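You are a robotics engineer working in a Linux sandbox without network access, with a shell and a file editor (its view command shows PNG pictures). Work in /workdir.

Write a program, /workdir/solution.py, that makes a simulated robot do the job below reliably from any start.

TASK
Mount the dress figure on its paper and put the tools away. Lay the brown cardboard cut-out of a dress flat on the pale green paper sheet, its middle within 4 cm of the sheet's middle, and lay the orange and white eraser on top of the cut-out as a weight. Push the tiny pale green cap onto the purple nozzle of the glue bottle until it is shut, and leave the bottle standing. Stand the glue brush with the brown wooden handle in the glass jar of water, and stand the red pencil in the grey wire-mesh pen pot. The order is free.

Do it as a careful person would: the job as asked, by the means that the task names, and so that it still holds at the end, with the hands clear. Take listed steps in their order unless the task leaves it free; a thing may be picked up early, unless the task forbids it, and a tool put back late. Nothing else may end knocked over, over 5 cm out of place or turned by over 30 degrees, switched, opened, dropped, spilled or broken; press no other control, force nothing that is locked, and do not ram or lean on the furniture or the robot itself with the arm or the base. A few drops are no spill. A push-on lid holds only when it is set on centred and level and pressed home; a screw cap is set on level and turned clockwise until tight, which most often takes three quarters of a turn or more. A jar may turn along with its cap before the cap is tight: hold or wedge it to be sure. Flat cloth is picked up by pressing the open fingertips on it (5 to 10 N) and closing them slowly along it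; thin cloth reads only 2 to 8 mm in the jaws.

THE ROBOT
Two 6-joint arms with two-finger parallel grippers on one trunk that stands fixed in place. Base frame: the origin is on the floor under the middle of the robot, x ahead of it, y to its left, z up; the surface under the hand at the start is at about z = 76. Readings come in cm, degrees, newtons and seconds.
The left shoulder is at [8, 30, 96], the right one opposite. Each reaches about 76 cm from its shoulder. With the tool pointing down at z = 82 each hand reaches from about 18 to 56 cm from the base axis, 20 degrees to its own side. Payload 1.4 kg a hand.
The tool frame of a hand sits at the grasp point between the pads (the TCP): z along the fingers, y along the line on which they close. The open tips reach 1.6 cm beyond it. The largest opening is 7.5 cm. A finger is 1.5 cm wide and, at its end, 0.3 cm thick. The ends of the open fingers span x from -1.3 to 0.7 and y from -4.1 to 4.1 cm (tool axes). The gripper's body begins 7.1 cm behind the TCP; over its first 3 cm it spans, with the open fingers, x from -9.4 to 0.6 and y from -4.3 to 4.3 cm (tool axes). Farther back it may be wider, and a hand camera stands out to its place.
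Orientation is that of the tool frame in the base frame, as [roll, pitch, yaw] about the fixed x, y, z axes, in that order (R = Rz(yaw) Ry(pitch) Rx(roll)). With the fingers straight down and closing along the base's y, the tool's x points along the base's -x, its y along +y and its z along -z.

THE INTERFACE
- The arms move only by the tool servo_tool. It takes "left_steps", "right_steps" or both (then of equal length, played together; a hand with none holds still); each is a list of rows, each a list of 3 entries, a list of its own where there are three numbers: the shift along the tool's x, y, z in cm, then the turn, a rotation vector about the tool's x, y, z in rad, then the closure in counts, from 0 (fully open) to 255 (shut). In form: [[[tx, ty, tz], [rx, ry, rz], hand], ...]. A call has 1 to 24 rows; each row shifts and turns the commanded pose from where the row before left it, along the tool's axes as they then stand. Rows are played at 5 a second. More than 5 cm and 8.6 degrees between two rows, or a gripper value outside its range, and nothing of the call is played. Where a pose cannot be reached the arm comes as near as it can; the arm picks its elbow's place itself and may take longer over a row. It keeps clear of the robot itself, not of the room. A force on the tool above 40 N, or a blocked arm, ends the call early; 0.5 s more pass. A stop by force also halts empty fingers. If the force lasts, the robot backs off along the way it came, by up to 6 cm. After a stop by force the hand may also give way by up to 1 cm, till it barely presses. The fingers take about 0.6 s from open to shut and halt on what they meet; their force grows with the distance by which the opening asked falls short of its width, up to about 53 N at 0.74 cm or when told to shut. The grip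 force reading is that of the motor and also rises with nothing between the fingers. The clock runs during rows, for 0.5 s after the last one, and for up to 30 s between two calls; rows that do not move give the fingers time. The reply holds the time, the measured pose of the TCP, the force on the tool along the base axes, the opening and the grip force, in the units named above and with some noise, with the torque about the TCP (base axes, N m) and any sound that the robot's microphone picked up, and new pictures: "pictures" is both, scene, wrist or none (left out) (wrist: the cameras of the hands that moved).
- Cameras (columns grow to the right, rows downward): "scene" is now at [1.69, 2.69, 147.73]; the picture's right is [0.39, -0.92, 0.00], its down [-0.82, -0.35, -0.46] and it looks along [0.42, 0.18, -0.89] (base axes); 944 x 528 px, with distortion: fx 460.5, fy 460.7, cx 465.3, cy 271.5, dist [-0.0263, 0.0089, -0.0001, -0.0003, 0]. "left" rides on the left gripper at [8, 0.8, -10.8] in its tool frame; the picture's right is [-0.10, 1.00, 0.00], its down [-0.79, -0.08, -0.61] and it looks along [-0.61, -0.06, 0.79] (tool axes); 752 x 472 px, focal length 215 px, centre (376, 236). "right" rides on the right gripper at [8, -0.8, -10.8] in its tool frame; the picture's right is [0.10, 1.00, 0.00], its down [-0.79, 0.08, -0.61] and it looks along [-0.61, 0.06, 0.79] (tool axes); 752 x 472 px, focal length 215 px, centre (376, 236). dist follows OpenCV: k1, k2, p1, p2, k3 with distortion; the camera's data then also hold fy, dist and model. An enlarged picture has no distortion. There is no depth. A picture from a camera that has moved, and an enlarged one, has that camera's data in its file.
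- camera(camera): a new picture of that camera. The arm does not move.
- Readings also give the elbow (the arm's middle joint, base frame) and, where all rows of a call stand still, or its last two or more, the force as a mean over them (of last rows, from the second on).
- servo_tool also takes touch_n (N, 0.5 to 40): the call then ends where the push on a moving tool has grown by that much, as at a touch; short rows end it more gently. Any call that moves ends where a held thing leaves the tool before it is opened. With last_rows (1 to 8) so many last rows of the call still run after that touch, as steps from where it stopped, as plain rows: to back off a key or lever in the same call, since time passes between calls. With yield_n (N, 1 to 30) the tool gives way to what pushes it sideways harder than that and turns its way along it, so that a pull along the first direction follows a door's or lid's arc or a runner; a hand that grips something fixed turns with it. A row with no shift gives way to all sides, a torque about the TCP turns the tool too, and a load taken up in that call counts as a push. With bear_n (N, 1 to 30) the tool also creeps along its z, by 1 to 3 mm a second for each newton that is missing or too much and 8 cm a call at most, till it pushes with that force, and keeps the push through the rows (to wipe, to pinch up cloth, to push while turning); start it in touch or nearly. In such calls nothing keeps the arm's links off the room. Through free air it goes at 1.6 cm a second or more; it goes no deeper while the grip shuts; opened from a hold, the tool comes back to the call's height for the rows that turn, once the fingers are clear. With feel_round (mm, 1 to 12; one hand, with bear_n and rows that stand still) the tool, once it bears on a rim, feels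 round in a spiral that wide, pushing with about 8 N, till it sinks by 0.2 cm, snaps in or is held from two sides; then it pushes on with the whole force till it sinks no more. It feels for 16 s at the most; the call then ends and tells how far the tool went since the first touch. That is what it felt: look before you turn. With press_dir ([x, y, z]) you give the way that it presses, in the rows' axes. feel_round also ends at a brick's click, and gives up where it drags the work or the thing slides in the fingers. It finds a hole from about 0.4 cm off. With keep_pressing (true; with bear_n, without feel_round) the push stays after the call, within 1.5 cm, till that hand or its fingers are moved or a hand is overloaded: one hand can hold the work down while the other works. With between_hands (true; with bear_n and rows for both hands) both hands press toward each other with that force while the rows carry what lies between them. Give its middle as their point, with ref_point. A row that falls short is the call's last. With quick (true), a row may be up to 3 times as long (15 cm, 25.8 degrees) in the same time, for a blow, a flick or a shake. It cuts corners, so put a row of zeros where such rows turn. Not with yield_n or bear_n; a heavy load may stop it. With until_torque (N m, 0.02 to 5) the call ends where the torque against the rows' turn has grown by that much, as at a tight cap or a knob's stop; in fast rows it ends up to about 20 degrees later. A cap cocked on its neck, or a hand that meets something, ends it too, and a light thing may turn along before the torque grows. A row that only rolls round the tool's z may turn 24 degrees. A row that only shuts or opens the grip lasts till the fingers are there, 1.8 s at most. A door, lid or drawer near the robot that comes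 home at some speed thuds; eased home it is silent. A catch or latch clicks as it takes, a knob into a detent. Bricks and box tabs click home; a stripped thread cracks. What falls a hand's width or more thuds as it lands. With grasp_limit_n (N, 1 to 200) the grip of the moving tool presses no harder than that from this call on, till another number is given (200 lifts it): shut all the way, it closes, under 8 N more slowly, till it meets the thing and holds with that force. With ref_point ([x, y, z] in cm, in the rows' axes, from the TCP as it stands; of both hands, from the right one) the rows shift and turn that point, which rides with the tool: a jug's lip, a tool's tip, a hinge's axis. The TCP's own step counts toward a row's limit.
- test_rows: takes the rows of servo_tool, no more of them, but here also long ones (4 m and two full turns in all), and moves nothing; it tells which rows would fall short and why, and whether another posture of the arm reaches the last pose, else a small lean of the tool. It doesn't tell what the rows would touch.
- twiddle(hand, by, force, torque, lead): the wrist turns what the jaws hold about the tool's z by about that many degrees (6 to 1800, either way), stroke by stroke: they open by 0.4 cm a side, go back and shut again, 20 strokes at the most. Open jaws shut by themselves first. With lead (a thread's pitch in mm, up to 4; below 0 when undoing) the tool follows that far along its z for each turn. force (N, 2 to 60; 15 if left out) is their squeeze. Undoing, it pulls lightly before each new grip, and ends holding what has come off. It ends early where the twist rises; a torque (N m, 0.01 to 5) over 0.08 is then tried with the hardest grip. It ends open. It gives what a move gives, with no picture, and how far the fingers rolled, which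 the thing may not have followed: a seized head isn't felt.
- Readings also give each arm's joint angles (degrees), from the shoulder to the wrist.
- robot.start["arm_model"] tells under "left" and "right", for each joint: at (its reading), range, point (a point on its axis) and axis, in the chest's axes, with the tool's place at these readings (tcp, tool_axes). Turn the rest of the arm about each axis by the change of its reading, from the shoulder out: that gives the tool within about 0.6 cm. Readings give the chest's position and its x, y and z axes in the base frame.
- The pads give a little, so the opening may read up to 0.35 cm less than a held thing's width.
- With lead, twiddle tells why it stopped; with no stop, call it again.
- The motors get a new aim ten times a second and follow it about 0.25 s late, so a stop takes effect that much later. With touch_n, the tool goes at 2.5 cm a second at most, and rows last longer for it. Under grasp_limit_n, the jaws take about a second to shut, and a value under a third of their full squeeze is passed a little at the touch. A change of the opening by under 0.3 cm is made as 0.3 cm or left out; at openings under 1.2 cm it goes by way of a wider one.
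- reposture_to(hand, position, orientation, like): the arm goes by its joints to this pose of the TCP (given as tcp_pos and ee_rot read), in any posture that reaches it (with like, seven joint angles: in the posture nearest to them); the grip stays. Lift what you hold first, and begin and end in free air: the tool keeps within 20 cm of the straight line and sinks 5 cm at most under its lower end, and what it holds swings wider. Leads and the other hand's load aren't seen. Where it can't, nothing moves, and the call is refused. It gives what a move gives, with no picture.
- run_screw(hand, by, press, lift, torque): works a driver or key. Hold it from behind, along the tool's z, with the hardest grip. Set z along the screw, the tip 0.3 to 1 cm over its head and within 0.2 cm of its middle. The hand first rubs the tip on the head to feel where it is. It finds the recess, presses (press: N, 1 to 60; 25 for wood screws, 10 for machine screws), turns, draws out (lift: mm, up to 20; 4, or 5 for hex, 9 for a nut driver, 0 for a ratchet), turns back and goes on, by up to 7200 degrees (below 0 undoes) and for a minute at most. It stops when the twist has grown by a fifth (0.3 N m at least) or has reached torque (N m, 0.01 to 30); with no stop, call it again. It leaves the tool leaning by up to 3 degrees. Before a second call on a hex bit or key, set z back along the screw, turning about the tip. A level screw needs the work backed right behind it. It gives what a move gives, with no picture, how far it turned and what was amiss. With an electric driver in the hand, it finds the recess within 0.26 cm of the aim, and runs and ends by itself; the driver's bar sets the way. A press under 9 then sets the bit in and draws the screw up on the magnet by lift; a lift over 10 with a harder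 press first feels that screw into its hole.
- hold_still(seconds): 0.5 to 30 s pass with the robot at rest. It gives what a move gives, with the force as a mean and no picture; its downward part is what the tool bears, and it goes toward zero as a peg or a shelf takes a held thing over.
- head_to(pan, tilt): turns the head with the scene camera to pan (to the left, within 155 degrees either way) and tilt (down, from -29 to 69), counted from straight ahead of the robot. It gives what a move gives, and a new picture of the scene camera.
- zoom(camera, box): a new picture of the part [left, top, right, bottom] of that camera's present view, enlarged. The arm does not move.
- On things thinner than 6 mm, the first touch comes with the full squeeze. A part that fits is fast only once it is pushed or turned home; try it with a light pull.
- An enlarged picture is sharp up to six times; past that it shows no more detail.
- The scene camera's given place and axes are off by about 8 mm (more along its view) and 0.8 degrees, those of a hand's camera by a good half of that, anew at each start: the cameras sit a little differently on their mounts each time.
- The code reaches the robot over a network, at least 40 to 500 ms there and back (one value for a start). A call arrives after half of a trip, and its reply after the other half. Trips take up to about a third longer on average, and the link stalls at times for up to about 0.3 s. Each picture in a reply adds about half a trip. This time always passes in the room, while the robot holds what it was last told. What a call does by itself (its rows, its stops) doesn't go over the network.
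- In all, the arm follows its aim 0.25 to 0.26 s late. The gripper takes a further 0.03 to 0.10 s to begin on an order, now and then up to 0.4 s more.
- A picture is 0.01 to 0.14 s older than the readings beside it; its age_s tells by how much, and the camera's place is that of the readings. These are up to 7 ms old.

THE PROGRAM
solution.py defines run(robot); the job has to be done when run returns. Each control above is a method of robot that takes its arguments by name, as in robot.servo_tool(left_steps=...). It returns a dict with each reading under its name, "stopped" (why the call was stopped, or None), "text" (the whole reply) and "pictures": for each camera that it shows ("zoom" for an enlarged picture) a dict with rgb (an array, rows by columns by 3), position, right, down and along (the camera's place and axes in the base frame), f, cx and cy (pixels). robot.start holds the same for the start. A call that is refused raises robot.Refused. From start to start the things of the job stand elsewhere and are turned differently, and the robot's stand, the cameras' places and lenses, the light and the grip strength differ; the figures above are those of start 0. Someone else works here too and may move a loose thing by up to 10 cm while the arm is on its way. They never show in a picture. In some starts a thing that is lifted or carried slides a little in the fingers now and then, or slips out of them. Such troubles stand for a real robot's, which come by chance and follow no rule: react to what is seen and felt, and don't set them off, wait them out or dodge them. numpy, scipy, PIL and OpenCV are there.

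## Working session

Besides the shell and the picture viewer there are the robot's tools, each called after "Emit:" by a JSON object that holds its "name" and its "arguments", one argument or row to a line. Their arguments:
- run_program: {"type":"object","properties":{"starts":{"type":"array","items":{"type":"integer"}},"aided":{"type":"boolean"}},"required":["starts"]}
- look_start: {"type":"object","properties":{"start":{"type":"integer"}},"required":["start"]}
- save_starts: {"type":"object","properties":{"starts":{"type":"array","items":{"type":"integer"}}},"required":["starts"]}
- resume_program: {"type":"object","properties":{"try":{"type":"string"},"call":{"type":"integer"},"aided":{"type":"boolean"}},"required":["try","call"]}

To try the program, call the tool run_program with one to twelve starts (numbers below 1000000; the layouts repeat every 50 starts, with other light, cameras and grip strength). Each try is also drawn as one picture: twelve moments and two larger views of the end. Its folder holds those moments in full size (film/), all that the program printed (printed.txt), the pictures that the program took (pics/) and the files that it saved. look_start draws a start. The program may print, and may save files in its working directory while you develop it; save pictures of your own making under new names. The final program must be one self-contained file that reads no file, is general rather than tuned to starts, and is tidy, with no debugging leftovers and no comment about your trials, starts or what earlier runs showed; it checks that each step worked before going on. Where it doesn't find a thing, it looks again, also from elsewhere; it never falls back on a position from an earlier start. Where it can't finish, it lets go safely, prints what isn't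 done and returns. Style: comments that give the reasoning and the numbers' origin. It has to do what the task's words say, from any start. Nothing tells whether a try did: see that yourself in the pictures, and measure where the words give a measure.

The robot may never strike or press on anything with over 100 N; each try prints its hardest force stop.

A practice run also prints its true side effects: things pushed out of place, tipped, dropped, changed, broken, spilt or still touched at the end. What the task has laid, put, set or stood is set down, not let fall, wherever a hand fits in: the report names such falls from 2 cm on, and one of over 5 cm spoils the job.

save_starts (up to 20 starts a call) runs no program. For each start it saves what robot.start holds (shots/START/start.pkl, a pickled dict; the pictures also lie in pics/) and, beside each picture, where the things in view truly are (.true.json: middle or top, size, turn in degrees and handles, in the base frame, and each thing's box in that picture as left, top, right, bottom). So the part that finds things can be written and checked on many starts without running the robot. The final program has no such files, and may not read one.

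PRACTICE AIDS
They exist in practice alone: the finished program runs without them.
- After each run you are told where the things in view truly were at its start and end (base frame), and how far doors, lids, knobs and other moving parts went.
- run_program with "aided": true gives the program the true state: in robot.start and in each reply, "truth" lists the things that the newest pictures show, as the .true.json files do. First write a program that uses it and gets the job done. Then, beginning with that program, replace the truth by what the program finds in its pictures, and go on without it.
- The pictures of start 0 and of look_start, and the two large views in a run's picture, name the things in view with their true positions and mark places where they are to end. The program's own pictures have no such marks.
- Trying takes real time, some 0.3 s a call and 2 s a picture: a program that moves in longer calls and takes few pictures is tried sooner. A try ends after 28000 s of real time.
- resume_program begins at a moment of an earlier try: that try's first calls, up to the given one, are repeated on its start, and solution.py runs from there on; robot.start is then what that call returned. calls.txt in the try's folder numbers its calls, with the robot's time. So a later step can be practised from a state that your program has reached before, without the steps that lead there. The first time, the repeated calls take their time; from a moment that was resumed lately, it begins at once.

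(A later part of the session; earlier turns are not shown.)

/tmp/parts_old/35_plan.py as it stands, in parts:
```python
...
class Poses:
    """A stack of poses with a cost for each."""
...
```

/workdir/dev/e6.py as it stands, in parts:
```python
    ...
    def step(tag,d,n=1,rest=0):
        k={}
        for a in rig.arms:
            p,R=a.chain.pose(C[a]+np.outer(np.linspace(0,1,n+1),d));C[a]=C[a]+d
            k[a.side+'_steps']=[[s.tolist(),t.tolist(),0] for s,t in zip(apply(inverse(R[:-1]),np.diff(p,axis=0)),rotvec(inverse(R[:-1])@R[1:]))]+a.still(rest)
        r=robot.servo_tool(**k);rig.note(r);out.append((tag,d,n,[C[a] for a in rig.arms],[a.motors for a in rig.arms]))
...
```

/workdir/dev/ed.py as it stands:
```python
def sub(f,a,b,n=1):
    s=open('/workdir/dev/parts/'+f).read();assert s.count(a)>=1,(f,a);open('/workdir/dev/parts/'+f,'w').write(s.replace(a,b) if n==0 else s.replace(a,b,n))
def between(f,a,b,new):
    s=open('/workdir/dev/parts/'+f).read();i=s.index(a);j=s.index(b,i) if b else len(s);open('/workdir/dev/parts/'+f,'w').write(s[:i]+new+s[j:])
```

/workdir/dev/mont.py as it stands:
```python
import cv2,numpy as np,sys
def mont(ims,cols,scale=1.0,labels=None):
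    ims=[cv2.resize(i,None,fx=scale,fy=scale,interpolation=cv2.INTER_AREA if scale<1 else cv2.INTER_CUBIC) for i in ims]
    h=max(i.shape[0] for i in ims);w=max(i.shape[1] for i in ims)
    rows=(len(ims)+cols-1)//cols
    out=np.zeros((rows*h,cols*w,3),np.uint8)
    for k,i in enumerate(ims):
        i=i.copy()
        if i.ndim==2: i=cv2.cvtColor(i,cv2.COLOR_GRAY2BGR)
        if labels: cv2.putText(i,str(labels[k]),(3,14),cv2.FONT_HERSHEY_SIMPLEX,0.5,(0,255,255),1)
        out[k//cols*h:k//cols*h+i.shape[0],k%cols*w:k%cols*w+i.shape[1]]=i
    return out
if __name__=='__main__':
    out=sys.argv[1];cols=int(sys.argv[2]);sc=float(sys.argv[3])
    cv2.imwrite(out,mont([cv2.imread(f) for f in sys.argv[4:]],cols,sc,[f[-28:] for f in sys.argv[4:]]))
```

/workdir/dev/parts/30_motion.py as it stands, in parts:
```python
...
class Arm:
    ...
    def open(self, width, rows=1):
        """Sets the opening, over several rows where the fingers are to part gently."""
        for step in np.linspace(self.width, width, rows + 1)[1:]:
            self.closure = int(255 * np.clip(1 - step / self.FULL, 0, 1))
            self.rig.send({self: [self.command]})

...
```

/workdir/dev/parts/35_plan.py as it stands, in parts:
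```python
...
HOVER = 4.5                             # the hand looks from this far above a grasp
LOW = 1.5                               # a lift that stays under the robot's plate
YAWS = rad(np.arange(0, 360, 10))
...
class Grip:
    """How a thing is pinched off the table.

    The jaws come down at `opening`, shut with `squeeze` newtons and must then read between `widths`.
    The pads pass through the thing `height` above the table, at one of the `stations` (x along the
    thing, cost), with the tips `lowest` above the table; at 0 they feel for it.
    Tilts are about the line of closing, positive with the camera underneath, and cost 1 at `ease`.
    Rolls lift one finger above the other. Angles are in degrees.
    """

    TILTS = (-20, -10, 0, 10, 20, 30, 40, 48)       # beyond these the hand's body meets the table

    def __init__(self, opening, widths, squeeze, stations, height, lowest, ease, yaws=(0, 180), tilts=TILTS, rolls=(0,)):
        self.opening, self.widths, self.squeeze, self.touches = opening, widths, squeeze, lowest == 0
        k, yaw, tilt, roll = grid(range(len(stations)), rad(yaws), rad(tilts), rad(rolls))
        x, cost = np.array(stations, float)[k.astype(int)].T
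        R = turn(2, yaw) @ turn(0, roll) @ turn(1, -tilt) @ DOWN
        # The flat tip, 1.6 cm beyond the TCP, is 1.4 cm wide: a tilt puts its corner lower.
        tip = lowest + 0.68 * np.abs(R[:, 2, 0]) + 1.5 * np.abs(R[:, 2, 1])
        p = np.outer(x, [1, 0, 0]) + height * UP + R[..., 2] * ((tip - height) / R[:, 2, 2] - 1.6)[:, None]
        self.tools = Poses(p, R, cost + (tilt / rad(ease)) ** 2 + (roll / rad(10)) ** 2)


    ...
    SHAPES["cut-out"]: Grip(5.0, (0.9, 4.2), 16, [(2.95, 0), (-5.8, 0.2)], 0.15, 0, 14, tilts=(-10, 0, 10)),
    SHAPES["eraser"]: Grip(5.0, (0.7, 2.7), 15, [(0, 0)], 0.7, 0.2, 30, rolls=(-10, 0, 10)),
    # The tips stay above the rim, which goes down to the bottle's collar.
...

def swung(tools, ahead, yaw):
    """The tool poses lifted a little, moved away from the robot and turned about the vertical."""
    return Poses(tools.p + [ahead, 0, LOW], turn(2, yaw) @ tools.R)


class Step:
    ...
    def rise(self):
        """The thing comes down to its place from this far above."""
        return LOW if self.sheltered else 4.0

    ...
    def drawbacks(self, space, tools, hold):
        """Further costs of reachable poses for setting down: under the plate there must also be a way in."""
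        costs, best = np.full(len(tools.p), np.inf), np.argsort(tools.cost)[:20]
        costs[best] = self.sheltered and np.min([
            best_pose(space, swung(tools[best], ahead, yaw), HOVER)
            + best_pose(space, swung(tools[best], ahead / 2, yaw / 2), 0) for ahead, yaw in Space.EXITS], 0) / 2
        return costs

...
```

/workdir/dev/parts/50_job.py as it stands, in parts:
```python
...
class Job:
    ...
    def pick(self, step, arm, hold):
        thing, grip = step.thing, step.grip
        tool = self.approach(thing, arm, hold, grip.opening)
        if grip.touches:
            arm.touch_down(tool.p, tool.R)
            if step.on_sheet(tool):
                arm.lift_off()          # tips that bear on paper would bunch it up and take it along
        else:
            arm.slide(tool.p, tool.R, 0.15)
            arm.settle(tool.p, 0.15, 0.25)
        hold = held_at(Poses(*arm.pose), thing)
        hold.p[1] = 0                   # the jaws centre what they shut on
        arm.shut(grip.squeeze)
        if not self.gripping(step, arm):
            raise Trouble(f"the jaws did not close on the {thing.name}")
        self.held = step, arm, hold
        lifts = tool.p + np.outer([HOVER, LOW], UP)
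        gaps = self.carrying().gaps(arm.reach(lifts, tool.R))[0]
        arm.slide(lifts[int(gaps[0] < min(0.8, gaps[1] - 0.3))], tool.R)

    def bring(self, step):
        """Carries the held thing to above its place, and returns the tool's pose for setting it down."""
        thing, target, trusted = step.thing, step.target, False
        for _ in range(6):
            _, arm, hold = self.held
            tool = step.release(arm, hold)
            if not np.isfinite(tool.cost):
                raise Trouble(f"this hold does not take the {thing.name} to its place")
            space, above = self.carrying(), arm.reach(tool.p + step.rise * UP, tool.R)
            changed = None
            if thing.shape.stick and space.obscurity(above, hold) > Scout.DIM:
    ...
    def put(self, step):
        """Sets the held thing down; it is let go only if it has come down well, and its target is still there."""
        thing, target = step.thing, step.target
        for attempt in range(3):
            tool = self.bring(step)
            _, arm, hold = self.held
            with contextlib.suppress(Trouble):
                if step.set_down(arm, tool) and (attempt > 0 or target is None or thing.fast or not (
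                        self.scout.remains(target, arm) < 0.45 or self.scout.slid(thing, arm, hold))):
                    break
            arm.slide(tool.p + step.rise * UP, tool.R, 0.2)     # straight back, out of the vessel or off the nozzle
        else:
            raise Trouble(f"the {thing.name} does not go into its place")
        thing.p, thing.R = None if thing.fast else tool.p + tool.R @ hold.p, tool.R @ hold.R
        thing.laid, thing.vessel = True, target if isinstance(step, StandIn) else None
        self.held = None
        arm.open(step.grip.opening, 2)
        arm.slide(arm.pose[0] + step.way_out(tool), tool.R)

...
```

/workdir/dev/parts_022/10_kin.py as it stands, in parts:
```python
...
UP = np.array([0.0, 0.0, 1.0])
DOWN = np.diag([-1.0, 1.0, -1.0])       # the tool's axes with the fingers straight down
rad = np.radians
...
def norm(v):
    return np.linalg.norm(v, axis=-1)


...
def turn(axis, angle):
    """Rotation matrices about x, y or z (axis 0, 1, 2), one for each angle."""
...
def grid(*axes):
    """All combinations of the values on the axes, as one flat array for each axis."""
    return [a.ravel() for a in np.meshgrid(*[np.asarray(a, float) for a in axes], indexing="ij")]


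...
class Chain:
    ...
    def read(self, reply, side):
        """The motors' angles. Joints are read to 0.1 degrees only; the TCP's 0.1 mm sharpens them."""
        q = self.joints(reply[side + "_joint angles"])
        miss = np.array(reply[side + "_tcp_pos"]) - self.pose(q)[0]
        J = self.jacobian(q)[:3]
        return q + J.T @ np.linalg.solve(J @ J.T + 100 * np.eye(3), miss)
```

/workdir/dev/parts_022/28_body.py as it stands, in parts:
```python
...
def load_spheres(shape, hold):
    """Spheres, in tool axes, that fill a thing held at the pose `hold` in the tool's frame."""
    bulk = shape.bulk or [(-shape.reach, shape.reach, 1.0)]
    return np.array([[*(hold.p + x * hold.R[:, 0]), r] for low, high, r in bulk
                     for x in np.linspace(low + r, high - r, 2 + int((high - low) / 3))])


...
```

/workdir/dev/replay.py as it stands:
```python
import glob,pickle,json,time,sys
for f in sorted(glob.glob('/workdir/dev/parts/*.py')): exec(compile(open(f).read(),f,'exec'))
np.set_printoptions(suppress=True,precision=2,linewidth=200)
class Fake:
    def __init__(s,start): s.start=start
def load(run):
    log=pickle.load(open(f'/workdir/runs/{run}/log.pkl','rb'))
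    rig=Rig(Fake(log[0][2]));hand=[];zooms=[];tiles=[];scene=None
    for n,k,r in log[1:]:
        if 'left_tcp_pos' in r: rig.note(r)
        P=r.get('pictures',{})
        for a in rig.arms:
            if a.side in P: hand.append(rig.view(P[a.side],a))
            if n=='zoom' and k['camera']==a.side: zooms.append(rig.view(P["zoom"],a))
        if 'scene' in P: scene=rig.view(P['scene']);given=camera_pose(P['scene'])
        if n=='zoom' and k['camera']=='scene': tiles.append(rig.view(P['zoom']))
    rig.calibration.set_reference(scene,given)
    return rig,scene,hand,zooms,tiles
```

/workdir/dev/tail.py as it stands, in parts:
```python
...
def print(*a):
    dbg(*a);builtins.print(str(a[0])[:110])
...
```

View /workdir/runs/025_start329/film.png

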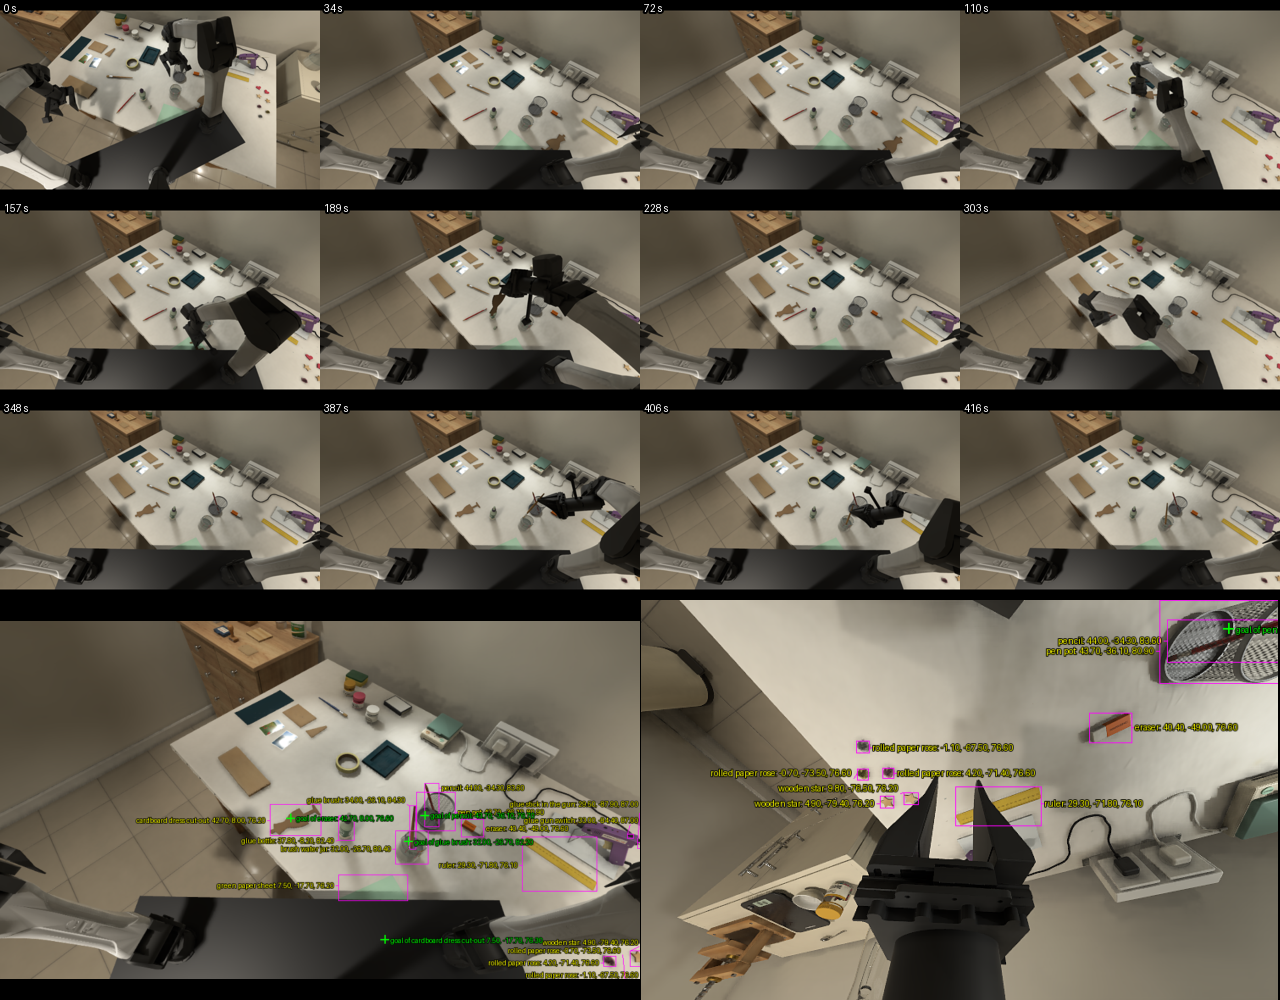

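```bash
cd /workdir; cat dev/calls.py dev/track.py; python3 dev/calls.py 025_start329 62 83 cut-out; ls runs/025_start329/pics | head -80 | tr '\n' ' '
```

```text
import pickle,sys,numpy as np,glob
run=glob.glob(f'/workdir/runs/{sys.argv[1]}*')[0];log=pickle.load(open(run+'/log.pkl','rb'));a,b=int(sys.argv[2]),int(sys.argv[3]);nm=sys.argv[4:] 
for i in range(a,min(b+1,len(log))):
    n,k,r=log[i]
    if 'clock' not in r: print(i,n);continue
    s='left' if 'left_steps' in k or k.get('camera')=='left' else 'right'
    t=[(x['centre'],x.get('yaw'),x.get('tilt')) for x in r.get('truth',[]) if any(m==x['name'][-len(m):] for m in nm)]
    print(i,n[:5],s[0],len(k.get(s+'_steps',[])),r['clock'],r[s+'_tcp_pos'],r[s+'_ee_rot'],'F',r[s+'_wrist_force'],'w',r[s+'_width'],r[s+'_gripper_force'],t,(r.get('stopped') or '')[:40],r.get('heard',''))
# usage: track.py RUN a b [name]: command (tracked from rows) vs motors
exec(open('/workdir/dev/full.py').read())
def track(run):
    rig,views,log=full(run);cmd={};out={}
    for a in rig.arms: cmd[a.side]=a.nominal.pose(a.nominal.read(log[0][2],a.side))
    for i,(n,k,r) in enumerate(log):
        if 'left_tcp_pos' not in r or i==0: continue
        for a in rig.arms:
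            s=a.side;p,R=cmd[s];m=a.nominal.read(r,s)
            for t,w,_ in k.get(s+'_steps',[]): p,R=p+R@t,R@rot(w)
            if n=='reposture_to' and k['hand']==s: p,R=np.array(k['position']),Rotation.from_euler('xyz',k['orientation'],degrees=True).as_matrix()
            if r['stopped']: p,R=a.nominal.pose(m)
            cmd[s]=p,R
            if s+'_steps' in k or k.get('hand')==s: out[i]=(a,m,a.nominal.solve(p,R),r,len(k.get(s+'_steps',[])))
    return rig,views,log,out
if __name__=='__main__':
    np.set_printoptions(precision=2,floatmode='fixed',sign=' ')
    rig,views,log,out=track(sys.argv[1])
    for i in range(int(sys.argv[2]),int(sys.argv[3])+1):
        if i not in out: continue
        a,m,c,r,n=out[i];t=[x['centre'] for x in r.get('truth',[]) if sys.argv[4:] and x['name'].endswith(sys.argv[4])]
        print(i,a.side[0],n,np.degrees(m).round().astype(int),'lead',np.degrees(c-m),'p',a.chain.pose(m+a.offset)[0],r[a.side+'_wrist_force'],*t,r.get('heard',''))
62 servo r 4 139.6 [54.83, -25.98, 78.0] [176.2, -10.4, 92.3] F [-3.3, -0.5, 3.6] w 1.22 16.1 [([54.8, -20.0, 76.2], 0.0, 0)]  
63 servo r 5 141.5 [55.02, -25.78, 82.26] [176.1, -11.1, 92.3] F [7.9, -0.6, -3.2] w 1.22 15.4 [([55.0, -19.8, 80.2], 0.0, 1)]  
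64 servo r 21 146.8 [37.79, -17.67, 96.47] [176.1, -3.0, 162.4] F [6.1, 1.3, 2.6] w 1.22 16.0 [([32.5, -16.3, 93.8], 71.0, 10)]  
65 servo r 21 151.7 [25.37, -17.98, 91.25] [-179.6, -6.3, -103.1] F [0.2, 0.3, 1.6] w 1.22 15.8 [([24.3, -25.0, 89.0], 166.0, 8)]  
66 servo r 20 156.4 [19.87, -18.76, 78.98] [177.4, -6.3, -157.9] F [0.4, 1.3, -0.5] w 1.22 15.3 [([14.7, -22.1, 77.1], 112.0, 5)]  
67 camera
68 servo r 22 162.6 [25.55, -17.51, 95.41] [-176.4, 2.1, -109.6] F [1.9, 1.2, -0.2] w 1.22 15.3 [([23.9, -24.1, 92.6], 160.0, 12)]  
69 servo r 21 167.5 [36.84, -9.58, 108.07] [167.9, 58.4, -155.1] F [-0.4, -0.7, 1.0] w 1.22 15.6 [([36.0, -10.1, 100.5], 124.0, 69)]  
70 camera
71 servo r 20 173.2 [28.73, -17.62, 89.84] [179.8, -6.0, -123.0] F [0.0, 0.3, 1.4] w 1.2 15.4 [([25.7, -23.6, 87.6], 146.0, 8)]  
72 servo r 19 177.7 [17.99, -18.21, 79.12] [176.5, -7.2, -177.5] F [2.0, 1.5, -1.9] w 1.2 15.8 [([12.4, -19.6, 77.0], 92.0, 5)]  
73 camera
74 servo r 21 183.8 [28.64, -17.11, 94.99] [-179.3, 1.5, -128.3] F [5.1, 4.5, 1.4] w 1.2 15.3 [([25.2, -22.6, 92.2], 141.0, 11)]  
75 servo r 20 188.6 [34.94, -9.63, 107.63] [141.9, 51.3, 175.2] F [-0.5, -1.4, 1.6] w 1.2 15.1 [([34.2, -8.0, 100.2], 113.0, 76)]  
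76 camera
77 servo r 4 190.5 [34.93, -9.63, 107.62] [141.9, 51.3, 175.2] F [-0.2, -1.2, 1.2] w 1.2 14.6 [([34.2, -8.0, 100.2], 113.0, 76)]  
78 servo r 14 195.4 [41.51, 0.05, 105.46] [143.7, 0.0, 139.4] F [-8.2, -4.3, -4.7] w 1.2 15.2 [([39.4, 4.5, 100.9], 47.0, 39)]  
79 servo r 14 198.9 [45.67, 3.85, 82.26] [175.8, -10.8, 122.8] F [-4.4, -3.7, 1.0] w 1.2 15.1 [([43.0, 7.7, 78.4], 31.0, 15)]  
80 servo r 4 200.5 [45.73, 3.71, 82.26] [175.9, -10.4, 122.9] F [-10.8, -6.1, 0.5] w 1.2 15.0 [([42.9, 7.7, 78.4], 31.0, 15)]  
81 servo r 4 202.0 [45.68, 3.76, 82.23] [176.0, -10.4, 123.0] F [-5.4, -4.2, 0.4] w 1.2 15.4 [([42.9, 7.7, 78.4], 31.0, 15)]  
82 servo r 4 203.5 [45.76, 3.8, 82.24] [176.0, -10.0, 123.0] F [-6.4, -4.1, 0.0] w 1.2 15.2 [([43.0, 7.7, 78.4], 31.0, 15)]  
83 servo r 6 205.4 [45.82, 3.81, 79.09] [175.9, -11.3, 122.7] F [-1.1, 0.2, 2.5] w 1.2 15.0 [([42.8, 8.1, 76.6], 31.0, 3)]  
000_left.json 000_left.png 000_right.json 000_right.png 000_scene.json 000_scene.png 003_left.json 003_left.png 004_right.json 004_right.png 007_left.json 007_left.png 008_right.json 008_right.png 013_left.json 013_left.png 014_right.json 014_right.png 016_left.json 016_left.png 017_right.json 017_right.png 020_left.json 020_left.png 021_right.json 021_right.png 024_scene.json 024_scene.png 031_left.json 031_left.png 038_right.json 038_right.png 039_scene.json 039_scene.png 041_scene.json 041_scene.png 045_right.json 045_right.png 071_scene.json 071_scene.png 075_right.json 075_right.png 086_scene.json 086_scene.png 090_scene.json 090_scene.png 094_scene.json 094_scene.png 098_scene.json 098_scene.png 116_scene.json 116_scene.png 117_scene.json 117_scene.png 118_scene.json 118_scene.png 119_scene.json 119_scene.png 120_scene.json 120_scene.png 124_right.json 124_right.png 125_zoom.json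 125_zoom.png 138_right.json 138_right.png 139_zoom.json 139_zoom.png 153_scene.json 153_scene.png 157_right.json 157_right.png 171_right.json 171_right.png 172_scene.json 172_scene.png 173_scene.json 173_scene.png 180_scene.json 180_scene.png 
```

```bash
cd /workdir; cat dev/events.py; cat dev/t_plan.py; cat dev/full.py
```

```text
import pickle,sys,numpy as np,glob
N={'green paper sheet':'sheet','cardboard dress cut-out':'cut','eraser':'eraser','pencil':'pencil','glue brush':'brush','glue bottle cap':'cap','glue bottle':'bottle','brush water jar':'jar','pen pot':'pot'}
def events(run):
    log=pickle.load(open(run+'/log.pkl','rb'));last={};print('==',run)
    for i,(n,k,r) in enumerate(log):
        if 'clock' not in r: continue
        tcp={s:np.array(r[s+'_tcp_pos']) for s in('left','right')}
        if r.get('stopped') or r.get('heard'): print(' ',i,r['clock'],(r.get('stopped') or '')[:70],r.get('heard'),*tcp.values())
        for t in r.get('truth',[]):
            if t['name'] not in N: continue
            c=np.array(t['centre']);nm=N[t['name']]
            if nm in last and np.linalg.norm(c-last[nm][0])>1.0:
                held=any(np.linalg.norm(c-p)<10 and r[s+'_gripper_force']>3 for s,p in tcp.items())
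                if not held and not last[nm][2]: print(' ',last[nm][1],'->',i,r['clock'],nm,last[nm][0],c,t.get('tilt'),'tcp',*tcp.values())
            last[nm]=c,i,any(np.linalg.norm(c-p)<10 and r[s+'_gripper_force']>3 for s,p in tcp.items())
for a in sys.argv[1:]:
    for run in sorted(glob.glob(f'/workdir/runs/{a}*')): events(run)
exec(open('/workdir/dev/replay.py').read())
sys.path.insert(0,'/workdir/dev');from lay import truth
NAME={'sheet':'green paper sheet','cut-out':'cardboard dress cut-out','eraser':'eraser','pencil':'pencil','brush':'glue brush','cap':'glue bottle cap','bottle':'glue bottle','jar':'brush water jar','pot':'pen pot'}
def world(s,W=None):
    T=truth(s)[0];W=W or {n:Thing(n) for n in NAME}
    for n in NAME:
        t=T.get(NAME[n]);w=W[n]
        if t is None: continue
        y=rad(t.get('yaw',0)+(90 if n=='cut-out' else 0));c=np.array(t['centre'],float)
        if n=='sheet':
            C=np.array(t['corners']);c=C.mean(0);e=max([C[1]-C[0],C[2]-C[1]],key=norm);y=np.arctan2(e[1],e[0])
        w.p=np.r_[(c+heading(np.array(y))*{'eraser':-1.15,'pencil':.4}.get(n,0))[:2],76+w.shape.level];w.R=turn(2,y)@w.shape.rest
    return W
if __name__=='__main__':
  for s in ([int(a) for a in sys.argv[1:]] or range(50)):
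    job=Job(Fake(pickle.load(open(f'/workdir/shots/{s}/start.pkl','rb'))));W=world(s,{t.name:t for t in job.things});o=[];t0=time.time()
    def room():
        x,y=np.meshgrid(np.arange(0,100,.5),np.arange(-80,80,.5));P=np.stack([x,y,0*x+76],-1);bare=x>17
        for t in job.things:
            if t.p is None: continue
            L=np.abs((P-t.p)@(t.R@t.shape.rest.T));E=np.abs(np.vstack([e.points for e in t.shape.edges])@t.shape.rest.T).max(0)+1
            bare&=~((L[...,0]<E[0])&(L[...,1]<E[1]))
        for q in truth(s)[1]: bare&=norm((P-q['centre'])[...,:2])>6
        d=np.float32(.5*ndimage.distance_transform_edt(bare));return lambda p:sample(d,2*(p[...,:2]+[0,80]))
    job.scout.room=room
    def drag(t,arm,holds):
        P=tool_at(t.pose,holds);tip=P.p+1.6*P.R[:,:,2];sh=(tip[-1]-tip[0])*[1,1,0];sh-=1.2*unit(sh);Q=arm.chain.solve(P.p,P.R)
        o.append(f'RAKE {t.name} b{norm((tip[0]-t.p)[:2]):.1f} {arm.side[0]} {sh[:2].round()} t{np.degrees(np.arccos(-P.R[0,2,2])):.0f}>{np.degrees(np.arccos(-P.R[-1,2,2])):.0f} e{np.degrees(Q[0,2]):.0f} g{Space(arm,[x for x in job.things if x is not t],0).gaps(Q)[0].min():.1f}');t.p=t.p+sh
    def pick(step,arm,hold): job.held=step,arm,hold
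    def put(step):
        _,arm,hold=job.held;tool=step.release(arm,hold);c=step.plan([arm])[0];t=step.thing
        if c>3 or isinstance(step,SetAside) or len(sys.argv)>1: o.append(f"{type(step).__name__[:5]} {t.name} {arm.side[0]} {c:.1f} t{np.degrees(np.arccos(-tool_at(t.pose,hold).R[2,2])):.0f}>{np.degrees(np.arccos(-tool.R[2,2])):.0f}")
        if isinstance(step,StandIn):
            sp=job.carrying();Q=arm.chain.solve(tool.p+step.rise*UP,tool.R);ob=sp.obscurity(Q,hold)
            if ob>Scout.DIM:
                arm.travel=lambda sp_,q,*a:o.append(f'vis {t.name} {ob:.2f}>{sp.obscurity(q,hold):.2f} {np.degrees(q-Q).round()}');job.scout.make_way(sp,Q,lambda q:sp.obscurity(q,hold))
        try:
            sp=job.carrying();g=tool_at(t.pose,hold);Q0=arm.chain.solve(g.p+np.outer([HOVER,1.5],UP),g.R);G=sp.gaps(Q0)[0];q0=Q0[int(G[0]<min(.8,G[1]-.3))];way=sp.route(q0,arm.chain.solve(tool.p+step.rise*UP,tool.R));W_=np.vstack([q0,way]);G,L=sp.gaps(np.linspace(W_[:-1],W_[1:],30))
            if G.min()<.9 or (len(sys.argv)>1 and t.shape.flat): o.append(f'at{(tool.p+tool.R@hold.p)[:2].round(1)} gap{G.min():.1f} low{L.min():.1f} via {arm.chain.pose(way)[0].round().tolist()}')
        except Trouble: o.append(f'NOWAY {t.name} {tool.p} {tool.R[:,2]} {(tool.R@hold.R)[:,0]} {sp.gaps(arm.chain.solve(tool.p+np.outer([0,4,8,11],[1,0,0])+step.rise*UP,tool.R))}')
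        t.p,t.R=tool.p+tool.R@hold.p,tool.R@hold.R;t.laid=True
        if isinstance(step,CapBottle): t.fast=True;t.p=None
    job.rake,job.pick,job.put=drag,pick,put
    for st in job.steps:
        for k in range(4):
            if not st.ready() or st.done(): break
            try: job.work(st)
            except Trouble as e: o.append(f'NONE {st.thing.name}');break
        if not st.done(): o.append('undone '+st.thing.name)
    if o: print(s,' | '.join(o),f'{time.time()-t0:.0f}s',flush=True)
exec(open('/workdir/dev/t_plan.py').read().split("if __name__")[0])
from mont import mont
import os
def full(run):
    """calibrated rig + list of (index, kind, view, arm motors, truth dict)"""
    run=glob.glob(f'/workdir/runs/{run}*')[0];log=pickle.load(open(run+'/log.pkl','rb'))
    rig=Rig(Fake(log[0][2]));hand=[];out=[];cal=False
    for i,(n,k,r) in enumerate(log[1:],1):
        if 'left_tcp_pos' in r: rig.note(r)
        P=r.get('pictures',{});T={t['name']:t for t in r.get('truth',[])}
        for c,pic in P.items():
            cam=k['camera'] if c=='zoom' else c;arm={a.side:a for a in rig.arms}.get(cam)
            v=rig.view(pic,arm,out[-1][2].white if c=="zoom" else None)
            if not cal and arm: hand.append(v)
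            if not cal and not arm:
                rig.calibration.set_reference(v,camera_pose(pic));rig.calibration.fit(hand);cal=True
            out.append((i,('z' if c=='zoom' else '')+cam,v,[a.motors for a in rig.arms],T))
    return rig,out,log
def overlay(v,shape,p,R,im=None,col=(0,255,255)):
    im=v.rgb[...,::-1].copy() if im is None else im
    if not shape.flat:
        side=unit(np.cross(v.p-p,R[:,0]))*np.copysign(1,(v.p-p)@R[:,0]);R=np.stack([R[:,0],side,np.cross(R[:,0],side)],-1)
    for e in shape.edges:
        for q in v.project(p+e.points@R.T): cv2.circle(im,(int(q[0]*8),int(q[1]*8)),14,col,-1,cv2.LINE_AA,3)
    return im
def crop(im,c,h,size=300):
    M=np.array([[size/2/h,0,size/2-c[0]*size/2/h],[0,size/2/h,size/2-c[1]*size/2/h]]);return cv2.warpAffine(im,M,(size,size),flags=cv2.INTER_CUBIC)
```

```bash
cd /workdir; python3 - <<'E'
import pickle,glob,numpy as np
N=['green paper sheet','glue bottle','brush water jar','pen pot']
for run in sorted(glob.glob('runs/01[4-9]_*')+glob.glob('runs/02*')):
    try: log=pickle.load(open(run+'/log.pkl','rb'))
    except Exception: continue
    last={}
    ev=[]
    for i,(n,k,r) in enumerate(log):
        for t in r.get('truth',[]):
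            c=np.array(t['centre'])
            if t['name'] in N and t['name'] in last and np.linalg.norm(c-last[t['name']])>1.5: ev.append((i,t['name'],(c-last[t['name']]).round(1).tolist()))
            last[t['name']]=c
    if ev: print(run,ev)
E
```

```text
runs/014_start106 [(118, 'brush water jar', [-2.5, 1.7, 0.8]), (120, 'brush water jar', [3.0, -1.6, -0.5])]
runs/014_start107 [(102, 'brush water jar', [0.7, 3.1, 0.8]), (104, 'brush water jar', [1.3, 1.5, -0.7])]
runs/016_start150 [(300, 'green paper sheet', [1.3, 1.0, 0.0])]
runs/016_start169 [(194, 'brush water jar', [1.5, -2.3, 0.9]), (195, 'brush water jar', [-1.3, 1.8, -0.9])]
runs/022_start29 [(92, 'green paper sheet', [1.7, -2.2, 0.7]), (93, 'green paper sheet', [-0.7, 2.0, -0.1]), (94, 'green paper sheet', [-1.2, 3.6, 0.0]), (97, 'green paper sheet', [4.1, -4.7, -0.3])]
runs/024_start302 [(68, 'green paper sheet', [0.2, -0.3, 2.0]), (71, 'green paper sheet', [15.3, -0.3, -1.8]), (97, 'green paper sheet', [-2.8, 4.0, 3.9]), (98, 'green paper sheet', [-4.2, -0.4, -3.8]), (101, 'green paper sheet', [9.9, -8.3, 4.6]), (104, 'green paper sheet', [-0.9, -4.6, -4.9]), (174, 'green paper sheet', [2.2, 0.5, -0.2]), (176, 'green paper sheet', [-3.1, 10.9, -0.3]), (179, 'green paper sheet', [5.3, -1.9, 10.6]), (182, 'green paper sheet', [-5.2, -5.8, -11.0]), (183, 'green paper sheet', [1.6, 0.9, 0.7]), (221, 'green paper sheet', [-0.3, -2.4, 0.1]), (222, 'green paper sheet', [-0.6, -3.1, 0.1])]
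runs/025_start329 [(66, 'green paper sheet', [-2.6, 2.4, 0.0]), (72, 'green paper sheet', [-1.9, 1.9, 0.0])]
```

```bash
cd /workdir; python3 dev/t_plan.py 2>&1 | cut -c1-260 > /tmp/plan_before.txt; cat /tmp/plan_before.txt
```

```text
0 RAKE eraser b3.2 l [-7.  6.] t55>42 e36 g0.0 8s
1 at[ 28.1 -11.9] gap0.6 low80.0 via [[43.0, 3.0, 101.0], [28.0, -12.0, 92.0], [28.0, -12.0, 82.0]] | at[38.4  6.5] gap0.7 low80.5 via [[33.0, 10.0, 88.0], [33.0, 10.0, 93.0], [39.0, 7.0, 98.0], [39.0, 7.0, 93.0]] 3s
3 SetAs brush l 1.8 t20>20 5s
4 RAKE eraser b2.8 r [-4. -8.] t20>20 e44 g3.2 | SetAs brush l 2.4 t20>20 13s
5 SetAs pencil l 0.4 t10>10 6s
6 RAKE eraser b2.8 r [-6. -7.] t35>35 e44 g2.6 | vis brush 1.00>0.20 [ 16.   4.  -6.   2. -22.  -2.] 7s
7 at[ 29.  -11.9] gap0.8 low79.0 via [[43.0, -19.0, 97.0], [32.0, -12.0, 92.0], [32.0, -12.0, 82.0]] | RAKE eraser b4.1 r [-4. -9.] t35>29 e48 g1.5 11s
8 RAKE cut-out b5.0 r [-8.  5.] t20>20 e49 g3.2 | RAKE eraser b2.8 r [-9.  0.] t35>35 e42 g2.9 17s
10 Stand brush l 3.9 t20>61 4s
11 Weigh eraser r 3.6 t41>41 4s
15 Weigh eraser l 4.5 t41>41 | at[ 28.1 -11.9] gap0.7 low79.9 via [[54.0, -2.0, 98.0], [28.0, -11.0, 92.0], [28.0, -11.0, 82.0]] | SetAs brush l 0.5 t0>0 8s
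16 SetAs brush l 3.1 t20>20 6s
18 RAKE eraser b4.1 r [-6. -7.] t45>46 e37 g2.1 | SetAs brush l 0.3 t0>0 10s
19 RAKE eraser b2.3 r [-9. -3.] t55>43 e36 g1.5 | RAKE eraser b2.8 r [-9. -3.] t35>35 e48 g3.1 9s
22 RAKE eraser b2.8 r [-6. -1.] t35>24 e46 g2.6 8s
23 SetAs pencil l 0.4 t10>10 7s
27 SetAs cut-out r 2.7 t0>0 | SetAs brush l 0.3 t0>0 11s
28 Weigh eraser r 4.3 t22>22 | at[ 33.1 -11.9] gap0.4 low80.0 via [[55.0, -9.0, 93.0], [33.0, -12.0, 93.0], [33.0, -12.0, 83.0]] | vis brush 0.60>0.00 [-13.   3. -18.  30.   9.   7.] 3s
29 SetAs cut-out r 5.6 t0>0 | Mount cut-out r 4.9 t10>10 | at[ 14.7 -21.8] gap0.9 low76.3 via [[47.0, -20.0, 97.0], [25.0, -20.0, 94.0], [25.0, -20.0, 79.0], [20.0, -20.0, 79.0]] | Weigh eraser r 5.3 t20>20 | at[ 17.3 -20.9] gap0.4 low77.2 via [[37.0, -47.0, 9
30 CapBo cap l 6.3 t30>30 | SetAs brush l 0.4 t10>10 11s
33 RAKE eraser b2.2 r [ 2. -9.] t55>46 e55 g0.5 7s
34 RAKE eraser b2.6 r [-9. -2.] t45>45 e41 g2.5 | RAKE eraser b2.6 r [-9. -2.] t20>20 e52 g3.2 | Stand pencil l 3.1 t10>82 | at[68.  -1.2] gap-0.1 low80.5 via [[48.0, 17.0, 100.0], [65.0, 0.0, 107.0], [68.0, -1.0, 102.0]] 11s
35 Stand brush l 4.0 t20>92 4s
38 RAKE eraser b2.4 r [-9. -3.] t55>47 e34 g1.6 | RAKE eraser b2.9 r [-9. -3.] t35>35 e52 g3.2 | vis brush 1.17>0.20 [-22.  -2.   1.  22. -15.   9.] 11s
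39 Stand brush l 4.4 t20>54 3s
42 RAKE eraser b2.9 r [-7. -5.] t63>47 e31 g0.5 | RAKE eraser b2.4 r [-9. -3.] t45>43 e52 g2.5 12s
43 RAKE eraser b3.0 r [-9. -3.] t35>37 e41 g2.5 7s
44 RAKE eraser b2.8 r [-9. -3.] t20>20 e43 g2.7 | vis brush 1.00>0.40 [-18.   2.   4.  14. -20.  -0.] 9s
45 RAKE eraser b2.7 r [-2. -9.] t20>20 e50 g2.9 10s
46 CapBo cap l 6.3 t30>30 7s
47 Stand brush l 3.7 t10>82 3s
48 Weigh eraser r 3.8 t22>22 | at[ 28.1 -11.9] gap0.5 low80.0 via [[52.0, -8.0, 98.0], [29.0, -12.0, 93.0], [29.0, -12.0, 83.0]] | SetAs pencil l 0.6 t10>10 7s
49 Weigh eraser r 3.1 t41>41 2s
```

```bash
cd /workdir; cp -r dev/parts dev/parts_025; python3 - <<'E'
exec(open('dev/ed.py').read())
between('35_plan.py','''    Rolls lift one finger''','''        # The flat tip''','''    Rolls lift one finger above the other. Jaws that come down at a skew turn the thing as they shut;
    a tilt then helps to reach a thing that lies across the arm. Angles are in degrees.
    """

    TILTS = (-20, -10, 0, 10, 20, 30, 40, 48)       # beyond these the hand's body meets the table

    def __init__(self, opening, widths, squeeze, stations, height, lowest, ease,
                 yaws=(0, 180), tilts=TILTS, rolls=(0,), skews=(0,)):
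        self.opening, self.widths, self.squeeze, self.touches = opening, widths, squeeze, lowest == 0
        k, yaw, tilt, roll, skew = grid(range(len(stations)), rad(yaws), rad(tilts), rad(rolls), rad(skews))
        x, cost = np.array(stations, float)[k.astype(int)].T
        R = turn(2, yaw + skew) @ turn(0, roll) @ turn(1, -tilt) @ DOWN
''')
sub('35_plan.py','+ (roll / rad(10)) ** 2)','+ (roll / rad(10)) ** 2 + (skew / rad(35)) ** 2)')
sub('35_plan.py','Grip(5.0, (0.7, 2.7), 15, [(0, 0)], 0.7, 0.2, 30, rolls=(-10, 0, 10))','Grip(5.6, (0.7, 3.4), 15, [(0, 0)], 0.7, 0.2, 30, rolls=(-10, 0, 10), skews=(-30, -15, 0, 15, 30))')
# the level under the plate
sub('35_plan.py','''LOW = 1.5                               # a lift that stays under the robot's plate''',
'''LOW = 2.4                               # a height between the sheet's curled edge (1.4) and the robot's plate (4)''')
sub('35_plan.py','''def swung(tools, ahead, yaw):
    """The tool poses lifted a little, moved away from the robot and turned about the vertical."""
    return Poses(tools.p + [ahead, 0, LOW], turn(2, yaw) @ tools.R)''','''def swung(tools, rise, ahead, yaw):
    """The tool poses lifted, moved away from the robot and turned about the vertical."""
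    return Poses(tools.p + [ahead, 0, rise], turn(2, yaw) @ tools.R)''')
sub('35_plan.py','return LOW if self.sheltered else 4.0','return LOW - 1.5 * self.thing.shape.level if self.sheltered else 4.0')
sub('35_plan.py','swung(tools[best], ahead, yaw)','swung(tools[best], self.rise, ahead, yaw)')
sub('35_plan.py','swung(tools[best], ahead / 2, yaw / 2)','swung(tools[best], self.rise, ahead / 2, yaw / 2)')
sub('28_body.py','[(-shape.reach, shape.reach, 1.0)]','[(-shape.reach, shape.reach, 0.6)]')
sub('50_job.py','np.outer([HOVER, LOW], UP)','np.outer([HOVER, LOW - 1.5 * thing.shape.level], UP)')
sub('50_job.py','thing, target, trusted = step.thing, step.target, False','''thing, target = step.thing, step.target
        trusted = step.sheltered        # the plate and the arm hide that target, and each way in is a risk''')
E
python3 dev/t_plan.py 2>&1 | cut -c1-260
```

```text
0 RAKE eraser b3.2 l [-7.  6.] t55>42 e36 g0.0 8s
1 Weigh eraser l 3.2 t14>14 | at[ 28.1 -11.9] gap0.8 low79.9 via [[43.0, 3.0, 102.0], [27.0, -8.0, 92.0], [28.0, -12.0, 82.0]] | at[38.4  6.5] gap0.7 low80.5 via [[33.0, 10.0, 88.0], [33.0, 10.0, 93.0], [39.0, 7.0, 98.0], [39.0, 7.0, 93.0]] 2s
3 SetAs brush l 1.8 t20>20 5s
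4 SetAs brush l 2.4 t20>20 5s
5 SetAs pencil l 0.4 t10>10 6s
6 RAKE eraser b2.8 r [-6. -7.] t35>35 e44 g2.6 | vis brush 1.00>0.20 [ 16.   4.  -6.   2. -22.  -2.] 7s
7 at[ 29.  -11.9] gap0.8 low79.4 via [[43.0, -19.0, 97.0], [32.0, -12.0, 92.0], [32.0, -12.0, 82.0]] | RAKE eraser b4.1 r [-4. -9.] t35>29 e48 g1.5 11s
8 RAKE cut-out b5.0 r [-8.  5.] t20>20 e49 g3.2 | Weigh eraser r 3.4 t41>41 10s
10 Stand brush l 3.9 t20>61 3s
15 at[ 28.1 -11.9] gap0.7 low80.0 via [[50.0, -8.0, 103.0], [28.0, -12.0, 92.0], [28.0, -12.0, 82.0]] | SetAs brush l 0.5 t0>0 5s
16 SetAs brush l 3.1 t20>20 5s
18 RAKE eraser b4.1 r [-6. -7.] t45>46 e37 g2.1 | SetAs brush l 0.3 t0>0 9s
19 RAKE eraser b2.3 r [-9. -3.] t55>43 e36 g1.5 | Weigh eraser r 3.8 t41>41 5s
22 Weigh eraser r 4.4 t41>41 3s
23 SetAs pencil l 0.4 t10>10 6s
27 SetAs cut-out r 3.2 t0>0 | SetAs brush l 0.3 t0>0 13s
28 Weigh eraser r 4.6 t31>31 | at[ 33.1 -11.9] gap0.8 low79.9 via [[55.0, -9.0, 98.0], [33.0, -13.0, 93.0], [33.0, -13.0, 83.0]] | vis brush 0.60>0.00 [-13.   3. -18.  30.   9.   7.] 9s
29 SetAs cut-out r 6.6 t0>0 | Mount cut-out r 5.9 t10>10 | at[ 14.7 -21.8] gap0.9 low77.6 via [[51.0, -19.0, 92.0], [25.0, -20.0, 95.0], [25.0, -20.0, 80.0], [20.0, -20.0, 80.0]] | Weigh eraser r 5.5 t20>20 | at[ 17.3 -20.9] gap0.4 low77.2 via [[37.0, -47.0, 9
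30 CapBo cap l 6.3 t30>30 | SetAs brush l 0.4 t10>10 10s
33 RAKE eraser b2.2 r [ 2. -9.] t55>46 e55 g0.5 7s
34 RAKE eraser b2.6 r [-9. -2.] t45>45 e41 g2.5 | Stand pencil l 3.1 t10>82 | at[68.  -1.2] gap-0.1 low80.5 via [[48.0, 17.0, 100.0], [65.0, 0.0, 107.0], [68.0, -1.0, 102.0]] 6s
35 Stand brush l 4.0 t20>92 3s
38 RAKE eraser b2.4 r [-9. -3.] t55>47 e34 g1.6 | vis brush 1.17>0.20 [-22.  -2.   1.  22. -15.   9.] 6s
39 Stand brush l 4.4 t20>54 3s
42 RAKE eraser b2.9 r [-7. -5.] t63>47 e31 g0.5 | Weigh eraser r 4.0 t41>41 6s
44 vis brush 1.00>0.40 [-18.   2.   4.  14. -20.  -0.] 3s
46 CapBo cap l 6.3 t30>30 7s
47 Stand brush l 3.7 t10>82 3s
48 Weigh eraser r 4.6 t22>22 | at[ 28.1 -11.9] gap0.5 low80.0 via [[52.0, -8.0, 98.0], [29.0, -12.0, 93.0], [29.0, -12.0, 83.0]] | SetAs pencil l 0.6 t10>10 13s
49 Weigh eraser r 3.1 t41>41 2s
```

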